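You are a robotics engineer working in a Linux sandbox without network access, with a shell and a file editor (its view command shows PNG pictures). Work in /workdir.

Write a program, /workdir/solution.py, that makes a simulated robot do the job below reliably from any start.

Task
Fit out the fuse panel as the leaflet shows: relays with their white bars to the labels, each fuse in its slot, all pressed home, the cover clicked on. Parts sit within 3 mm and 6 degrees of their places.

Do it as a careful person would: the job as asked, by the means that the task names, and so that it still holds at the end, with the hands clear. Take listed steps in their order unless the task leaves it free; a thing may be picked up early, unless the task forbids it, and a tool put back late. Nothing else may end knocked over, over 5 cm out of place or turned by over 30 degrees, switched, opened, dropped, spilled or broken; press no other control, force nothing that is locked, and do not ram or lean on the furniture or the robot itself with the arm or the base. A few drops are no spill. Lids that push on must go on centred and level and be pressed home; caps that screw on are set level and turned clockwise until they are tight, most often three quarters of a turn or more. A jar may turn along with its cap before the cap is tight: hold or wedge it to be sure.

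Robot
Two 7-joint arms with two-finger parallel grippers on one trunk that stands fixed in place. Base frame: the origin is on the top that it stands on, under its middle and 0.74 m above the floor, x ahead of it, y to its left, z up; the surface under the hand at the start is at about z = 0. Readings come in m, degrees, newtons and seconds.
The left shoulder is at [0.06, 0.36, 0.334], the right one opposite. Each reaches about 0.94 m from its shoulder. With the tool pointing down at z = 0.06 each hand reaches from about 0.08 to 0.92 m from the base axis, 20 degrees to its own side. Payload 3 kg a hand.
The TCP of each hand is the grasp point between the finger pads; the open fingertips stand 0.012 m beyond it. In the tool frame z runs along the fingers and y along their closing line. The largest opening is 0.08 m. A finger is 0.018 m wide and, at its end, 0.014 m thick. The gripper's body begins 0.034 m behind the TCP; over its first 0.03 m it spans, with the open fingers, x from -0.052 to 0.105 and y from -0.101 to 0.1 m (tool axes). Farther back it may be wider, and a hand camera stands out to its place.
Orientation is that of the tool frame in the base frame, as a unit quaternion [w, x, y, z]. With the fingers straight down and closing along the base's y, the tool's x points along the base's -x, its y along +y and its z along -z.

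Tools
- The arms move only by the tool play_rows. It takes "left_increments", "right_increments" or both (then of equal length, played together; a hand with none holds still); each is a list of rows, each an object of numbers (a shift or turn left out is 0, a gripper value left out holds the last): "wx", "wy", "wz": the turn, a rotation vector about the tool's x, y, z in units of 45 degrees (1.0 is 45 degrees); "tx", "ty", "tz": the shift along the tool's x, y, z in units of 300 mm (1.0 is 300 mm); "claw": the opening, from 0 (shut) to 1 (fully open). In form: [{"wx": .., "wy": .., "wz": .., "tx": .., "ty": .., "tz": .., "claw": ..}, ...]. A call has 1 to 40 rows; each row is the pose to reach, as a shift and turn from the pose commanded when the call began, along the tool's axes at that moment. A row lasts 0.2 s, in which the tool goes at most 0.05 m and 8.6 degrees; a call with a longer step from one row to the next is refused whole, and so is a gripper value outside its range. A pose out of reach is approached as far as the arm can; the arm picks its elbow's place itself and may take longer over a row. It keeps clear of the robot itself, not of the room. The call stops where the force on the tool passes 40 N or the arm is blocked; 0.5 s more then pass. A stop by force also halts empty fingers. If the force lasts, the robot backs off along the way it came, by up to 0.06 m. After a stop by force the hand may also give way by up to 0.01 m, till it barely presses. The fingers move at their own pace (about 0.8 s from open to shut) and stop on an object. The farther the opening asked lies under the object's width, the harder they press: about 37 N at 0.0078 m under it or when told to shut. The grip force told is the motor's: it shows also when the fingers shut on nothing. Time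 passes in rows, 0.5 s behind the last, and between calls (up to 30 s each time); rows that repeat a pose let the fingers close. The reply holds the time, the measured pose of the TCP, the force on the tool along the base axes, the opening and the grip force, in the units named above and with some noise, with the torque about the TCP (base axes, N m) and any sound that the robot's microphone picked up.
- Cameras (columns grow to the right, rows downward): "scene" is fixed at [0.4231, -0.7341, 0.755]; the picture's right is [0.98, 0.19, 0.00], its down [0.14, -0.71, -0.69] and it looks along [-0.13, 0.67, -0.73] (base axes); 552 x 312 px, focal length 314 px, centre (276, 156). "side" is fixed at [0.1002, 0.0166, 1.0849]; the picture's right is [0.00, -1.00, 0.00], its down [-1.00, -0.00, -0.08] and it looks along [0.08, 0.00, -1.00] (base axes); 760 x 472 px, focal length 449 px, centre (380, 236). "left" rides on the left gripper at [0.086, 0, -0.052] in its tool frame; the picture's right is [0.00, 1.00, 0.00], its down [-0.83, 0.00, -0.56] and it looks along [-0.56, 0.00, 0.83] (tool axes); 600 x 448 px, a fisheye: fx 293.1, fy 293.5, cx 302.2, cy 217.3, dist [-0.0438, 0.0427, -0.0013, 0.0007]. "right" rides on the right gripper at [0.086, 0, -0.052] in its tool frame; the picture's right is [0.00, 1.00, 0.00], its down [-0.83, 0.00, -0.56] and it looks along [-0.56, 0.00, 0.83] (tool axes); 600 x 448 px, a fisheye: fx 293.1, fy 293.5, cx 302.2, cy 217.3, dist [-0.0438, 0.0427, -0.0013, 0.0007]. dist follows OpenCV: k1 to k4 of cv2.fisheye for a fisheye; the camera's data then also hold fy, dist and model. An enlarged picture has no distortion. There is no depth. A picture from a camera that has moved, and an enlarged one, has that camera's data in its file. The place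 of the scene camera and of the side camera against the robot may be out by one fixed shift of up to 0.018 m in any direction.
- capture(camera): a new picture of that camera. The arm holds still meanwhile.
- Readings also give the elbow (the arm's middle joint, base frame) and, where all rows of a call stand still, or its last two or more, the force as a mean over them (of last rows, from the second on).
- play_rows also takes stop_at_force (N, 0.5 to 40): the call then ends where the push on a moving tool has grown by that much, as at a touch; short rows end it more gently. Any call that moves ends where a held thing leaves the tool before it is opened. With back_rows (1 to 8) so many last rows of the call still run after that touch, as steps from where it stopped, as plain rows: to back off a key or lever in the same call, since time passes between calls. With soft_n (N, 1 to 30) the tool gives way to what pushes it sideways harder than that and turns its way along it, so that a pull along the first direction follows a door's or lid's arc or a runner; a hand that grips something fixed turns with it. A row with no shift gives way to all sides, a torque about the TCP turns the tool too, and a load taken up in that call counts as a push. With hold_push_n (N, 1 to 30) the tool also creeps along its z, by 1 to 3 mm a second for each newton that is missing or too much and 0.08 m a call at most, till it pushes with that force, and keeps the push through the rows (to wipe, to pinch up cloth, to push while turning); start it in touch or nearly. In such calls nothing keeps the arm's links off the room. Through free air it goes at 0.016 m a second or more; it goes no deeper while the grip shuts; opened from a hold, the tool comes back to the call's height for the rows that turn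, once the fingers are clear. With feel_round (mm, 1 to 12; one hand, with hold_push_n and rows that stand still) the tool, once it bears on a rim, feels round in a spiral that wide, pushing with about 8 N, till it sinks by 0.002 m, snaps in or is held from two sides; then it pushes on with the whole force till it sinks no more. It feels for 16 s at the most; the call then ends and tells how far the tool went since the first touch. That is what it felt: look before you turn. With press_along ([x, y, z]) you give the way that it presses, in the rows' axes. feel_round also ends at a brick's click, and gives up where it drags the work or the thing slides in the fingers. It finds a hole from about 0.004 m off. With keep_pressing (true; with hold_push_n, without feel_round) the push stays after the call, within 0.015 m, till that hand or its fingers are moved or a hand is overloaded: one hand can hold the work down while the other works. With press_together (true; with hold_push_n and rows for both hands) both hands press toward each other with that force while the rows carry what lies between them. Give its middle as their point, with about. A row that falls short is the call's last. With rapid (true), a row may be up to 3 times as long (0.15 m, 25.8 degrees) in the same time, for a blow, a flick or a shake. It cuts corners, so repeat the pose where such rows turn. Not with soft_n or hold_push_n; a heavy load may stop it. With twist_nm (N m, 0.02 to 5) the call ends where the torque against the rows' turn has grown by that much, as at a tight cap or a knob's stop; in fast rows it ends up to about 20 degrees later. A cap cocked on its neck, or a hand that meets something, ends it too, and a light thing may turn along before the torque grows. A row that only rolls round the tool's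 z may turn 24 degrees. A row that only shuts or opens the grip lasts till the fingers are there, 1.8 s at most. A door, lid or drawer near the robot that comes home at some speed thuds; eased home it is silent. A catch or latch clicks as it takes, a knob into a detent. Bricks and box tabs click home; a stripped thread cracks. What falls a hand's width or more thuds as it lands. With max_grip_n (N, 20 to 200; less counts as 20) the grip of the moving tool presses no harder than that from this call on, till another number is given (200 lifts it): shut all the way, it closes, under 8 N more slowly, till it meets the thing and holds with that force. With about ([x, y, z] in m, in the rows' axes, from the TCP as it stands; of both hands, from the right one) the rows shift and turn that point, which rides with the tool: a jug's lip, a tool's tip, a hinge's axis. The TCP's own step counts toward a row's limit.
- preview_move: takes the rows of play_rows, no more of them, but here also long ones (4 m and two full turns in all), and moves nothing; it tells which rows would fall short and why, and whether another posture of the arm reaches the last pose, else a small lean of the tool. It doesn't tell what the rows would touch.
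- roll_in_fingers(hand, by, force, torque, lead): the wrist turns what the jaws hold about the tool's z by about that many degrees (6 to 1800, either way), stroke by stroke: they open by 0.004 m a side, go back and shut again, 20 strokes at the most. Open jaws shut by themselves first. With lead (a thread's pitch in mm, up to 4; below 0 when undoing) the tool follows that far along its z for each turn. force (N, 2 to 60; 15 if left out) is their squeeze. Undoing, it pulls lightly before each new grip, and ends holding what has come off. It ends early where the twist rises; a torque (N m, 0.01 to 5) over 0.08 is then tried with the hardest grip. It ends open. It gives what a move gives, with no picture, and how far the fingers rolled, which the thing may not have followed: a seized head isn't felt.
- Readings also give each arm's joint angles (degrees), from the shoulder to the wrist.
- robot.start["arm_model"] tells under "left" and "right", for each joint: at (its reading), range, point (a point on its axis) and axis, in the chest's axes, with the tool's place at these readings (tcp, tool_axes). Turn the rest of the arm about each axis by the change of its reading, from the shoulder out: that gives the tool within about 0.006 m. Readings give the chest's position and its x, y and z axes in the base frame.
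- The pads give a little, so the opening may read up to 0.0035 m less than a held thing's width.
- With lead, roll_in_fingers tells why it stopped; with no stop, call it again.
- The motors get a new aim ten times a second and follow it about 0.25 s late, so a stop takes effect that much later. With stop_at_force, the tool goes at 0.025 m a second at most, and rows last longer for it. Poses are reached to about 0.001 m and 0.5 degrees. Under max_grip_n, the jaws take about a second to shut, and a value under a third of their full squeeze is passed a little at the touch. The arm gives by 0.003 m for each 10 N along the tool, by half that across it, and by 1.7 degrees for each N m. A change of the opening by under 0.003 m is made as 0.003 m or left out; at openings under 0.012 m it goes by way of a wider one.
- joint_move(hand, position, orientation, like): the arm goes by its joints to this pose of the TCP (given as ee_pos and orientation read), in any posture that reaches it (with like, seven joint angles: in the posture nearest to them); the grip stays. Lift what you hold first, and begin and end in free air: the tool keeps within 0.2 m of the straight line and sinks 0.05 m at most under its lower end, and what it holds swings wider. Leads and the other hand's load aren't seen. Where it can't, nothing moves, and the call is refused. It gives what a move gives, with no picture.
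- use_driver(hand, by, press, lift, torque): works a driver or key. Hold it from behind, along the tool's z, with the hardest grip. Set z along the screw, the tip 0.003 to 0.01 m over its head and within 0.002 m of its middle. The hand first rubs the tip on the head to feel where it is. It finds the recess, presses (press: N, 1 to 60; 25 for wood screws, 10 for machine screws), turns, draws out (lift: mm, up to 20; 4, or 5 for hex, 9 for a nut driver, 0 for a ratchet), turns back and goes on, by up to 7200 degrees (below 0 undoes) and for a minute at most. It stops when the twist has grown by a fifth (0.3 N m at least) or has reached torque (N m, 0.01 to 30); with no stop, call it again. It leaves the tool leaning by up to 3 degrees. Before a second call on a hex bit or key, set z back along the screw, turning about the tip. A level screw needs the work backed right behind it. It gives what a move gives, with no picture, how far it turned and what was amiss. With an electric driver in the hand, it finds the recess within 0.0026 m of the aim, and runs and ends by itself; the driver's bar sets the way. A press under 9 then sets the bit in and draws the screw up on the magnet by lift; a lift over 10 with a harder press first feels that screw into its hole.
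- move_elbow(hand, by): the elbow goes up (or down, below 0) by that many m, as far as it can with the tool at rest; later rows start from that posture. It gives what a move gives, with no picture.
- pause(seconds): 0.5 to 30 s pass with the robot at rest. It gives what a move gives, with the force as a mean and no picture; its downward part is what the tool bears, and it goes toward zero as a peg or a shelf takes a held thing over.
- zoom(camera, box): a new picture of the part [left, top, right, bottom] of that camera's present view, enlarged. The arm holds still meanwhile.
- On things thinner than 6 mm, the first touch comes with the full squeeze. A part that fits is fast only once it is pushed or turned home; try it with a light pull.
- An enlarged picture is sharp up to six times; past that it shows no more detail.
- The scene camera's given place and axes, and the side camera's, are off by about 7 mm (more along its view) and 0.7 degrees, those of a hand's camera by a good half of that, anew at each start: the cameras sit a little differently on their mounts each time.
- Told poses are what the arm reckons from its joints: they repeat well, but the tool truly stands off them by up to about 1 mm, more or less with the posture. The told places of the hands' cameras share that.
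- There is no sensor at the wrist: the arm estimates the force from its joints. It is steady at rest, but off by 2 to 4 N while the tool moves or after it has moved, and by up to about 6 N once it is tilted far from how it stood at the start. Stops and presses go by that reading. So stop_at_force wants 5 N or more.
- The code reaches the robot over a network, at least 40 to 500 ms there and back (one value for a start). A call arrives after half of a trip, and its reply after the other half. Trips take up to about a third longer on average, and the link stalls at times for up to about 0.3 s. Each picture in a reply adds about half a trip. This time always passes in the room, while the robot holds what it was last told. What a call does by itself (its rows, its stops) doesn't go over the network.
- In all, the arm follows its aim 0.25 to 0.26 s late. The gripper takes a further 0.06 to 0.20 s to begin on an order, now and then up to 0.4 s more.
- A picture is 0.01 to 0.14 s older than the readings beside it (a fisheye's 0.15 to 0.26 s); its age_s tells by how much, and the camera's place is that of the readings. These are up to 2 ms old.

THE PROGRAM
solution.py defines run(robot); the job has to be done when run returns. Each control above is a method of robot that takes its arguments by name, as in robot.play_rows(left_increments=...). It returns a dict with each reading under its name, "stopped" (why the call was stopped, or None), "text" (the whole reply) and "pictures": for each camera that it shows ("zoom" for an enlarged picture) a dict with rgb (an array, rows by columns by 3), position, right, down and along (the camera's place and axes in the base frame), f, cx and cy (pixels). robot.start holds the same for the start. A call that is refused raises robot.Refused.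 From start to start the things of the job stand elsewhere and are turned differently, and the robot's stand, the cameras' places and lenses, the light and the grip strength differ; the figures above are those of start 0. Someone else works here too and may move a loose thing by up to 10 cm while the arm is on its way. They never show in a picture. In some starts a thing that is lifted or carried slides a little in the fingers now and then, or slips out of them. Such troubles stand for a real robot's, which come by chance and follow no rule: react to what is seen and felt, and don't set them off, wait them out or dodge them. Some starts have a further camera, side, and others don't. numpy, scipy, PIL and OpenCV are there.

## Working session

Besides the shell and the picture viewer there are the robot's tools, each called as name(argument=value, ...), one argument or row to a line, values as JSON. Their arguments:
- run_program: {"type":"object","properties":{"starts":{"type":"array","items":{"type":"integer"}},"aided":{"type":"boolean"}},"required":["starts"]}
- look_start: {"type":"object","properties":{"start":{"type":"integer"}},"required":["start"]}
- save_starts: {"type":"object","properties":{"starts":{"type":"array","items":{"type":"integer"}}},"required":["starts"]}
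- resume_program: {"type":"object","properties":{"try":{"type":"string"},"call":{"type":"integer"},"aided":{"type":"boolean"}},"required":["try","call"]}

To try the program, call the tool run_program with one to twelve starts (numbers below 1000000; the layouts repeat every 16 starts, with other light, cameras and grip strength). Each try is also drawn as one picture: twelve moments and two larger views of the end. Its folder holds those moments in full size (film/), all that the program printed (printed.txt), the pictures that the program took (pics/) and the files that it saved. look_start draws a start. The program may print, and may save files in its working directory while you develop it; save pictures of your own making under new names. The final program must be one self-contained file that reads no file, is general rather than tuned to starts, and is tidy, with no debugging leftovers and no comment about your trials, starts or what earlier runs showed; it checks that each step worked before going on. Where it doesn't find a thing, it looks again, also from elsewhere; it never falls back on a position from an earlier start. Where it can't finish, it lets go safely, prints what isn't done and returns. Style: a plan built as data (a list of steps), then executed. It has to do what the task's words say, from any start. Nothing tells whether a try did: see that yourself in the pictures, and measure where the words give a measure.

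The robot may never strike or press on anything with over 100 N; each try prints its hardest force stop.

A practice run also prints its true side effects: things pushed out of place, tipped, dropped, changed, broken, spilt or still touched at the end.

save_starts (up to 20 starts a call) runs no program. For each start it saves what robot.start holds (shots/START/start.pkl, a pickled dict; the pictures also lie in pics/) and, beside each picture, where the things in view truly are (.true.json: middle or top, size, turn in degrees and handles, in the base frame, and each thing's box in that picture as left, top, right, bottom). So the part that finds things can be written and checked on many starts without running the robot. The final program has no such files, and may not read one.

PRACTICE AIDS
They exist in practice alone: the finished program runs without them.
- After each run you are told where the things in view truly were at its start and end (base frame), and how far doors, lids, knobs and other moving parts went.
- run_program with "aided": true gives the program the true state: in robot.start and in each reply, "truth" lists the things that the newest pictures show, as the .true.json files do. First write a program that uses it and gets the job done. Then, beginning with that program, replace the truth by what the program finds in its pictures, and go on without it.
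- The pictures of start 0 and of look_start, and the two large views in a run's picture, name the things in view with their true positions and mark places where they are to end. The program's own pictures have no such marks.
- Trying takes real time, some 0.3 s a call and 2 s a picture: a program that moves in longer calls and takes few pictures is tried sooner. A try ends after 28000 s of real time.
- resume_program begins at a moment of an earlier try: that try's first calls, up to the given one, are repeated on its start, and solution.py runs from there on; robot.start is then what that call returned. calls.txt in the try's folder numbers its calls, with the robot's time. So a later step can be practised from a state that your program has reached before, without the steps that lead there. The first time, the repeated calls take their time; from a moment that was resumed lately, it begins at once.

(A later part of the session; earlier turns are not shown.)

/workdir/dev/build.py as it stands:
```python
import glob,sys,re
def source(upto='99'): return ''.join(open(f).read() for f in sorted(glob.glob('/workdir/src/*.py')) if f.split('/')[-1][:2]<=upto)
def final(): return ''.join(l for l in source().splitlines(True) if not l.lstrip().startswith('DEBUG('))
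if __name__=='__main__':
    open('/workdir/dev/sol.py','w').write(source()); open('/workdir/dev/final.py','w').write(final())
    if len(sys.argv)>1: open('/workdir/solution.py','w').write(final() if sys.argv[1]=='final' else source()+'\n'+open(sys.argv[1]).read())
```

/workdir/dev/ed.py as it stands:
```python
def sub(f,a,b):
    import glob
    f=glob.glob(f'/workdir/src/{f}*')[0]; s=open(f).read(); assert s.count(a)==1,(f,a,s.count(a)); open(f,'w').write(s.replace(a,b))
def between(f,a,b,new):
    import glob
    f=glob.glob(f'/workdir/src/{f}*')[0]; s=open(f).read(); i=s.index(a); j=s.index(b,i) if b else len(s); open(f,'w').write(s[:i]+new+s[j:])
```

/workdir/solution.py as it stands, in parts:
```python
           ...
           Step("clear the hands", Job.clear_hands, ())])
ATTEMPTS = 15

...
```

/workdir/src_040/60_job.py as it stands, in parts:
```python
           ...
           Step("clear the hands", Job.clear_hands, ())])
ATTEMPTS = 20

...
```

```bash
cd /workdir; grep -B8 -A4 "where it was left" runs/041_start308/log.txt | cut -c1-180; cd dev; python3 t_drags.py | grep '^041'; python3 t_falls.py 41
```

```text
 197.5 c73 #15 identify (((0.86, f)), (0.413, 0.204, 0.004), 165, 165, yellow)
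 201.9 c75 #16 identify (((0.97, f)), (0.258, 0.212, 0.005), 126, 126, blue)
 201.9 c76 #17 identify (((0.94, f)), (0.32, 0.231, 0.004), 157, 157, orange)
 201.9 c76 step fit the brown relay
 201.9 c76 restage (the DRA grey relay, left, 2.111, [0.10 -0.10 0.00], 3.689, 0)
 239.0 c80 #18 hover (0.8789, [1.67 -0.12 -0.18 -0.32 0.38 0.71])
 247.2 c83 felt ([1.30 -2.10 0.60], -0.01321, 0.0007541)
 250.2 c85 #19 identify (((0.09, r), (0.11, r)), (0.187, -0.243, 0.024), 189, 189, brown)
 250.2 c85 trouble fit the brown relay: the grey relay isn't seen where it was left
 265.7 c90 #20 identify (((0.77, r), (0.63, r), (0.77, r)), (0.202, -0.295, 0.014), 194, 194, grey)
 265.7 c90 direct (the brown relay, right, 0.6294, 0.02697)
 305.5 c93 #21 hover (0.8048, [-0.08 0.20 -1.57 0.18 1.39 0.00])
 312.7 c96 picked (right, 0.0273)
041_start299 fuse left tilt 0 pull(tool) [ 0.1 -0.1 -0. ] op 0.0 F 3.30 6.70 9.40 z [0.0215, 0.0215, 0.0212] OK
041_start300 nodrag
041_start300 nodrag
041_start300 nodrag
041_start300 nodrag
041_start300 nodrag
041_start300 fuse left tilt -22 pull(tool) [-0.03 -0.13  0.01] op 0.08 F 4.20 6.30 5.60 z [0.0238, 0.0234, 0.0231] OK
041_start300 fuse right tilt 50 pull(tool) [-0.03  0.03 -0.04] op 0.0 F 0.40 9.50 9.40 z [0.0241, 0.0241, 0.0235] OK
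041_start301 relay left tilt 0 pull(tool) [ 0.03  0.09 -0.  ] op 0.0 F 1.20 6.60 5.00 z [0.0404, 0.0404, 0.0402] OK
041_start301 fuse right tilt 0 pull(tool) [ 0.09 -0.04 -0.  ] op 0.0 F 1.40 5.20 6.60 z [0.021, 0.021, 0.0207] OK
041_start302 relay right tilt -10 pull(tool) [ 0.13  0.05 -0.02] op 0.0 F 1.40 4.50 6.30 z [0.0423, 0.0422, 0.0418] OK
041_start303 fuse left tilt -7 pull(tool) [ 0.11 -0.1  -0.01] op 0.0 F 0.70 4.80 6.10 z [0.0224, 0.0223, 0.0221] OK
041_start303 fuse left tilt 0 pull(tool) [17.7  17.65 -0.05] op 0.0 F -0.80 5.20 4.90 z [0.0213, 0.0213, 0.0214] OK
041_start305 relay left tilt 0 pull(tool) [24.9  -2.23 -0.05] op 0.0 F -0.20 3.50 4.50 z [0.0402, 0.0402, 0.0402] OK
041_start305 fuse left tilt 0 pull(tool) [-22.65 -10.6    0.07] op 0.0 F 4.80 6.50 6.40 z [0.0213, 0.0212, 0.0212] OK
041_start305 fuse left tilt 0 pull(tool) [-17.79 -17.57   0.  ] op 0.0 F 2.80 6.70 9.10 z [0.0211, 0.0211, 0.0212] OK
041_start305 fuse right tilt -25 pull(tool) [ 0.1  -0.1  -0.04] op 0.0 F 1.40 5.90 6.90 z [0.0239, 0.0238, 0.0237] OK
041_start308 nodrag
041_start308 fuse right tilt 0 pull(tool) [ 0.05 -0.01  0.  ] op 0.0 F 0.30 4.20 7.80 z [0.0213, 0.021, 0.0211] OK
041_start309 fuse left tilt 0 pull(tool) [-24.15   6.47  -0.06] op 0.0 F -0.20 4.30 5.90 z [0.0203, 0.0203, 0.0205] OK
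041_start309 fuse right tilt -10 pull(tool) [ 0.01  0.14 -0.  ] op 0.0 F 0.30 6.50 6.00 z [0.0225, 0.0224, 0.0226] FAIL
041_start310 fuse right tilt 0 pull(tool) [0.02 0.05 0.  ] op 0.0 F 0.60 5.90 7.40 z [0.0212, 0.0212, 0.0213] OK
041_start310 fuse left tilt -10 pull(tool) [ 0.04  0.02 -0.01] op 0.0 F 0.60 4.00 4.10 z [0.0229, 0.0228, 0.0228] OK
10
[0.0215  0.08425 0.1394  0.1412  0.143  ] 0
041_start299 167 relay right joint_move [ 0.4  -0.04  0.27] [0.27 0.02 0.03] 0.143
041_start310 184 relay right joint_move [ 0.34 -0.02  0.14] [ 0.26 -0.14  0.01] 0.139
heights [0.08  0.12  0.155 0.198 0.27 ]
```

```bash
cd /workdir; sed -n '/c72 restage/,/c188 restage/p' runs/041_start300/log.txt | cut -c1-250
```

```text
 199.6 c72 restage (the DRA yellow fuse, right, 5.985, [0.07 -0.12 0.00], None, 0)
 231.7 c73 refused joint_move was refused: it found no way there; nothing moved
 234.3 c75 refused joint_move was refused: it found no way there; nothing moved
 236.3 c76 refused joint_move was refused: it found no way there; nothing moved
 237.8 c77 refused joint_move was refused: it found no way there; nothing moved
 237.8 c77 refused joint_move was refused: it found no way there; nothing moved
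 237.8 c78 refused joint_move was refused: it found no way there; nothing moved
 239.8 c79 refused joint_move was refused: it found no way there; nothing moved
 239.8 c79 refused joint_move was refused: it found no way there; nothing moved
 251.4 c82 refused joint_move was refused: it found no way there; nothing moved
 253.3 c84 refused joint_move was refused: it found no way there; nothing moved
 254.7 c85 refused joint_move was refused: it found no way there; nothing moved
 254.7 c85 refused joint_move was refused: it found no way there; nothing moved
 254.7 c85 refused joint_move was refused: it found no way there; nothing moved
 254.7 c86 refused joint_move was refused: it found no way there; nothing moved
 254.7 c86 refused joint_move was refused: it found no way there; nothing moved
 254.7 c86 refused joint_move was refused: it found no way there; nothing moved
 254.7 c86 trouble fit the brown relay: no way for the right arm
 254.7 c86 restage (the DRA yellow fuse, right, 8.384, [0.03 -0.04 0.00], None, 0.08)
 254.7 c86 refused joint_move was refused: it found no way there; nothing moved
 254.7 c87 refused joint_move was refused: it found no way there; nothing moved
 254.7 c87 refused joint_move was refused: it found no way there; nothing moved
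 254.7 c87 refused joint_move was refused: it found no way there; nothing moved
 254.7 c87 refused joint_move was refused: it found no way there; nothing moved
 254.7 c88 refused joint_move was refused: it found no way there; nothing moved
 254.7 c88 refused joint_move was refused: it found no way there; nothing moved
 254.7 c88 refused joint_move was refused: it found no way there; nothing moved
 303.2 c90 refused joint_move was refused: it found no way there; nothing moved
 305.0 c92 refused joint_move was refused: it found no way there; nothing moved
 306.4 c93 refused joint_move was refused: it found no way there; nothing moved
 307.6 c94 refused joint_move was refused: it found no way there; nothing moved
 311.4 c95 refused joint_move was refused: it found no way there; nothing moved
 314.0 c97 refused joint_move was refused: it found no way there; nothing moved
 315.7 c98   posture (right, (-97, -1, 57, 165, -54, 77, -149), (-76.6, -0.7, 37, 164.7, -54.4, 77.1, -149.4))
 315.7 c98 refused joint_move was refused: it found no way there; nothing moved
 317.4 c99   posture (right, (-95, 1, 58, 164, -55, 76, -150), (-75, 1.3, 38, 164.1, -54.4, 76, -149.7))
 317.4 c99 refused joint_move was refused: it found no way there; nothing moved
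 319.9 c100 refused joint_move was refused: it found no way there; nothing moved
 322.6 c102 refused joint_move was refused: it found no way there; nothing moved
 324.4 c103 refused joint_move was refused: it found no way there; nothing moved
 326.1 c104 refused joint_move was refused: it found no way there; nothing moved
 326.1 c104 trouble fit the brown relay: no way for the right arm
 326.1 c104 restage (the DRA yellow fuse, right, 8.771, [0.07 -0.12 0.00], None, 0)
 326.1 c104 refused joint_move was refused: it found no way there; nothing moved
 326.1 c105 refused joint_move was refused: it found no way there; nothing moved
 358.1 c106 refused joint_move was refused: it found no way there; nothing moved
 359.4 c107 refused joint_move was refused: it found no way there; nothing moved
 359.4 c107 refused joint_move was refused: it found no way there; nothing moved
 359.4 c108 refused joint_move was refused: it found no way there; nothing moved
 359.4 c108 refused joint_move was refused: it found no way there; nothing moved
 359.4 c108 refused joint_move was refused: it found no way there; nothing moved
 374.6 c112 refused joint_move was refused: it found no way there; nothing moved
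 376.2 c114 refused joint_move was refused: it found no way there; nothing moved
 376.2 c114 refused joint_move was refused: it found no way there; nothing moved
 377.7 c115 refused joint_move was refused: it found no way there; nothing moved
 388.9 c117 refused joint_move was refused: it found no way there; nothing moved
 391.4 c119 refused joint_move was refused: it found no way there; nothing moved
 391.4 c119 refused joint_move was refused: it found no way there; nothing moved
 393.0 c120 refused joint_move was refused: it found no way there; nothing moved
 393.0 c120 trouble fit the brown relay: no way for the right arm
 393.0 c120 restage (the DRA yellow fuse, right, 11.23, [0.03 -0.04 0.00], None, 0.08)
 393.0 c120 refused joint_move was refused: it found no way there; nothing moved
 393.0 c121 refused joint_move was refused: it found no way there; nothing moved
 425.2 c122 refused joint_move was refused: it found no way there; nothing moved
 426.5 c123 refused joint_move was refused: it found no way there; nothing moved
 426.5 c123 refused joint_move was refused: it found no way there; nothing moved
 429.2 c125 refused joint_move was refused: it found no way there; nothing moved
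 429.2 c125 refused joint_move was refused: it found no way there; nothing moved
 430.8 c126 refused joint_move was refused: it found no way there; nothing moved
 440.6 c128 refused joint_move was refused: it found no way there; nothing moved
 442.5 c130 refused joint_move was refused: it found no way there; nothing moved
 444.0 c131 refused joint_move was refused: it found no way there; nothing moved
 445.3 c132 refused joint_move was refused: it found no way there; nothing moved
 456.1 c135 refused joint_move was refused: it found no way there; nothing moved
 458.2 c137 refused joint_move was refused: it found no way there; nothing moved
 459.7 c138 refused joint_move was refused: it found no way there; nothing moved
 461.1 c139 refused joint_move was refused: it found no way there; nothing moved
 467.9 c141   posture (right, (-107, 2, 63, 162, -60, 72, -138), (-92.3, 1.4, 48.4, 161.9, -60, 72, -137.9))
 470.4 c143   preview_move right hand would fall short: row 1 (row 1: the arm would meet the robot's body; short by 0.045 m and 0.0 degrees; another posture of the arm reaches the last pose)
 470.4 c143 trouble fit the brown relay: no way for the right arm
 470.4 c143 restage (the DRA yellow fuse, right, 12.46, [-0.05 -0.08 0.00], None, 0.08)
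 506.1 c147 #20 hover (0.8743, [-0.13 -0.12 -0.05 0.43 -0.06 0.17])
 506.1 c148 #21 hover (0, [0.00 -0.00 0.00 -0.04 9.00 0.04])
 506.1 c149 #22 hover (0, [0.00 -0.00 0.00 -0.05 9.00 0.00])
 506.1 c150 #23 hover (0.8351, [-1.88 -0.12 -0.56 -0.42 -0.27 0.39])
 506.1 c151 #24 hover (0, [-0.00 0.00 -0.00 -0.02 9.00 -0.04])
 506.1 c152 #25 hover (0.7754, [0.37 -0.09 2.81 -0.21 -0.29 -0.61])
 506.1 c153 #26 hover (0, [-0.00 -0.00 0.00 -0.00 9.00 0.03])
 506.1 c154 #27 hover (0.8316, [1.15 -0.04 -3.95 -0.11 0.34 0.47])
 506.1 c155 #28 hover (0, [0.00 0.00 0.00 -0.02 9.00 0.08])
 506.1 c156 #29 hover (0, [0.00 0.00 0.00 -0.01 9.00 0.00])
 506.1 c157 #30 hover (0, [0.00 -0.00 0.00 0.09 9.00 -0.01])
 519.9 c160 felt ([0.00 1.50 0.30], -0.004298, 0.0003024)
 522.0 c162 #31 identify (((0.01, f), (0.01, f)), (0.17, -0.39, 0.004), 169, 169, None)
 522.0 c162 trouble fit the brown relay: the yellow fuse isn't seen where it was left
 522.0 c164 #32 identify (((0.81, f)), (0.143, -0.463, 0.004), 178, 178, yellow)
 522.0 c164 restage (the green fuse, left, 4.036, 2.306)
 569.8 c169 refused joint_move was refused: it found no way there; nothing moved
 571.9 c171 refused joint_move was refused: it found no way there; nothing moved
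 574.2 c172 refused joint_move was refused: it found no way there; nothing moved
 575.5 c173 refused joint_move was refused: it found no way there; nothing moved
 575.5 c173 refused joint_move was refused: it found no way there; nothing moved
 575.5 c174   preview_move left hand would fall short: row 1 (row 1: the arm would meet the robot's body; short by 0.004 m and 0.0 degrees; no clear posture reaches the last pose from here; it does with the tool turned by [7.0, 12.0, -6.0] degrees
 575.5 c174 refused joint_move was refused: it found no way there; nothing moved
 575.5 c175   preview_move left hand would fall short: row 1 (row 1: the arm would meet the robot's body; short by 0.004 m and 0.0 degrees; no clear posture reaches the last pose from here; it does with the tool turned by [7.0, 12.0, -6.0] degrees
 575.5 c175 refused joint_move was refused: it found no way there; nothing moved
 575.5 c176   preview_move left hand would fall short: row 1 (row 1: the arm would meet the robot's body; short by 0.004 m and 0.0 degrees; no clear posture reaches the last pose from here; it does with the tool turned by [7.0, 12.0, -6.0] degrees
 575.5 c176 refused joint_move was refused: it found no way there; nothing moved
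 575.5 c177   preview_move left hand would fall short: row 1 (row 1: the arm would meet the robot's body; short by 0.004 m and 0.0 degrees; no clear posture reaches the last pose from here; it does with the tool turned by [7.0, 12.0, -6.0] degrees
 575.5 c177 trouble fit the brown relay: no way for the left arm
 575.5 c177 restage (the DRA green fuse, left, 4.798, [-0.07 0.12 0.00], 5.924, 0.08)
 610.8 c181 #33 hover (0.8029, [1.60 0.37 1.24 0.72 0.11 -0.43])
 617.2 c184 felt ([-2.70 1.00 4.20], 0.0004321, 0.004945)
 619.0 c185 drag ([-2.30 1.50 6.30], 3.21e-05)
 627.1 c186 drag ([-0.40 0.40 5.60], [-0.07 0.12 -0.00])
 629.3 c188 #34 identify (((0.81, f)), (0.115, -0.183, 0.004), 155, 155, green)
 629.3 c188 restage (the brown relay, right, 0.1965, 0.02696)
```

```bash
cd /workdir; cat src/20_robot.py
```

```text
# ---------------------------------------------------------------- the robot's shape

FINGERTIP = 12 * MM
PAD_HALF = 8.75 * MM
FULL_OPENING = 80 * MM
CAMERA_MOUNT = shift(0.086, 0, -0.052) @ turn("y", -34.2) @ turn("z", 90)
ROBOT_POST = [box((-52, 52), (-52, 52), (0, 48)), box((-130, 72), (-30, 30), (40, 106)),
              box((-25, 25), (-25, 25), (0, 900), shift(z=0.1) @ turn("y", -12))]
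FOOT_PLACES = np.array([(0.06, 0.36), (0.06, -0.36)])
ARM_FEET = [box((back, front), (-wide, wide), (0, high), shift(*place)) for place in FOOT_PLACES
            for back, front, wide, high in ((-150, 25, 94, 75), (0, 54, 62, 60), (0, 72, 36, 50),
                                            (-100, 28, 62, 280), (0, 48, 48, 280), (0, 62, 30, 280))]
SHOULDER, UPPER_ARM, ELBOW, WRIST, PALM = 2, 4, 6, 10, 13


def hand_boxes(opening):
    """The fingers and the palm in the tool frame."""
    boxes = [box((-21, 21), (-101, 101), (-100, -34))]
    for side in (0, 180):
        finger = turn("z", side) @ shift(y=opening / 2)
        boxes += [box((-9, 9), (0, 14.5), (-5.5, 12), finger), box((-10, 10), (9, 21), (-15, -5), finger),
                  box((-11, 11), (11, 26), (-34, -15), finger)]
    return boxes


def finger_points(opening):
    """Points on the skin of both fingers in the tool frame."""
    rings = [(12, 0, 14.5), (4, 0, 14.5), (-5, 0, 21), (-14, 12, 21), (-23, 11, 26), (-33, 11, 26)]
    points = np.array([(x, y + opening / 2 / MM, z) for z, inner, outer in rings
                       for x in np.linspace(-8.75, 8.75, 5) for y in np.linspace(inner, outer, 4)
                       if abs(x) == 8.75 or y in (inner, outer)]) * MM
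    return np.vstack([points, points * [1, -1, 1]])


PALM_BALLS = np.array(
    [(x, y, -46, 14) for x in (-9, 9) for y in np.linspace(-89, 89, 13)]
    + [(0, y, z, 26) for z in (-66, -86) for y in np.linspace(-78, 78, 7)]
    + [(-43, y, z, 14) for y in (-8, 8) for z in (-53, -73)]
    + [(91, y, -68, 19) for y in (-7, 7)]
    + [(70, 0, -75, 12), (50, 0, -83, 12), (0, 0, -130, 50), (0, 0, -165, 55)]) * MM


class Arm:
    """Kinematics of one arm; joint angles are in radians, one posture a row."""

    def __init__(self, model, chest):
        self.at = np.radians(model["at"])
        self.low, self.high = np.radians(model["range"]).T
        self.points = np.array(model["point"]) + chest
        self.axes = np.array(model["axis"]) / norm(np.array(model["axis"]))[:, None]
        self.tool = shift(*(np.array(model["tcp"]) + chest))
        self.tool[:3, :3] = Rotation.from_matrix(np.array(model["tool_axes"]).T).as_matrix()
        likely = np.radians([(-70, 80), (-70, 50), (-70, 90), (80, 165), (-90, 90), (10, 100), (-200, 110)])
        cramped = np.radians([(-80, 80), (-20, 30), (-90, 90), (150, 170), (-150, 150), (-25, 20), (-200, 110)])
        self.seeds = np.vstack([np.random.default_rng(0).uniform(*r.T, (48, 7)) for r in (likely, cramped)])

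    def chain(self, q):
        """Points and axes of the joints, and the tool's pose."""
        T = np.tile(np.eye(4), (len(q), 1, 1))
        points, axes = [], []
        for k in range(7):
            points.append(T[:, :3, :3] @ self.points[k] + T[:, :3, 3])
            axes.append(T[:, :3, :3] @ self.axes[k])
            step = np.tile(np.eye(4), (len(q), 1, 1))
            step[:, :3, :3] = Rotation.from_rotvec(np.outer(q[:, k] - self.at[k], self.axes[k])).as_matrix()
            step[:, :3, 3] = self.points[k] - step[:, :3, :3] @ self.points[k]
            T = T @ step
        return np.stack(points, 1), np.stack(axes, 1), T @ self.tool

    def solve(self, goal, q, rounds=40):
        """Postures near q that put the tool at goal, and which of them do."""
        spare = np.radians(2)
        for _ in range(rounds):
            points, axes, T = self.chain(q)
            wrong = Rotation.from_matrix(goal[:3, :3] @ np.swapaxes(T[:, :3, :3], 1, 2)).as_rotvec()
            error = np.c_[goal[:3, 3] - T[:, :3, 3], 0.3 * wrong]
            if norm(error).max() < 0.2 * MM:
                break
            J = np.concatenate([np.cross(axes, T[:, None, :3, 3] - points), 0.3 * axes], 2)
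            ease = np.clip(np.minimum(q - self.low, self.high - q) / 0.5, 0.05, 1)[:, :, None]
            damped = np.swapaxes(J, 1, 2) @ (ease * J) + 2e-4 * np.eye(6)
            step = (ease * J @ np.linalg.solve(damped, error[:, :, None]))[:, :, 0]
            step /= np.maximum(1, np.abs(step).max(1, keepdims=True) / 0.5)
            q = np.clip(q + step, self.low + spare, self.high - spare)
        return q, norm(error) < 1 * MM

    def strain(self, q):
        """A cost that grows near the ends of the joints' ranges, and as the elbow stretches."""
        room = np.degrees(np.minimum(q - self.low, self.high - q))
        ends = np.maximum(0, 1 - room / [25, 25, 25, 14, 25, 25, 30]) ** 2 + np.maximum(0, 2 - room / 3.5)
        return ends.sum(-1) + np.maximum(0, 2 - np.degrees(q[..., 3]) / 25) ** 2 * 3

    def balls(self, q):
        """Balls (x, y, z, radius) round the links from the foot on, and the tool's pose."""
        points, axes, T = self.chain(q)
        shoulder, upper, elbow, wrist = points[:, 1], points[:, 2], points[:, 3], points[:, 4]
        fore = wrist + axes[:, 4] * ((elbow - wrist) * axes[:, 4]).sum(1, keepdims=True)
        head = apply(T, [(0, 0, -0.207), (0, 0, -0.25)])
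        chain = [(shoulder * [1, 1, h], 0.057) for h in (0.4, 0.7)]
        chain += [(shoulder + axes[:, 1] * side * 0.06, 0.07) for side in (1, -1)]
        chain += [(shoulder + (upper - shoulder) * a, 0.07) for a in (0.35, 0.7)] + [(elbow, 0.1)]
        chain += [(fore + (wrist - fore) * a, 0.07) for a in (0.15, 0.45, 0.72)]
        chain += [(wrist, 0.085), (head[:, 0], 0.055), (head[:, 1], 0.05)]
        return np.stack([np.c_[middle, np.full(len(q), r)] for middle, r in chain], 1), T


def placed_balls(T, balls):
    return np.c_[apply(T, balls[:, :3]), balls[:, 3]]


def box_gap(boxes, balls):
    """The least gap between the boxes and a set of balls, for each posture."""
    return (distance_to(boxes, balls[..., :3]) - balls[..., 3]).min(1)


def foot_gap(middles, radii):
    """How far a hand's balls keep outside the ring round either arm's foot that the robot won't let them enter."""
    gaps = norm(middles[..., None, :2] - FOOT_PLACES).min(-1) - radii - 0.102
    return (gaps + np.maximum(middles[..., 2] - 0.2, 0)).min(1)


def ball_gap(a, b):
    """The least gap between two sets of balls, for each posture."""
    return (norm(a[:, :, None, :3] - b[:, None, :, :3]) - a[:, :, None, 3] - b[:, None, :, 3]).min((1, 2))
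```

```bash
cd /workdir/dev; python3 - <<'E'
from ed import *
sub('60',"ATTEMPTS = 15","ATTEMPTS = 20")
E
cd ..; python3 dev/build.py; python3 dev/build.py dev/dbg.py; cp -r src src_042; grep -n '^ATTEMPTS' solution.py
```

```text
2225:ATTEMPTS = 20
```

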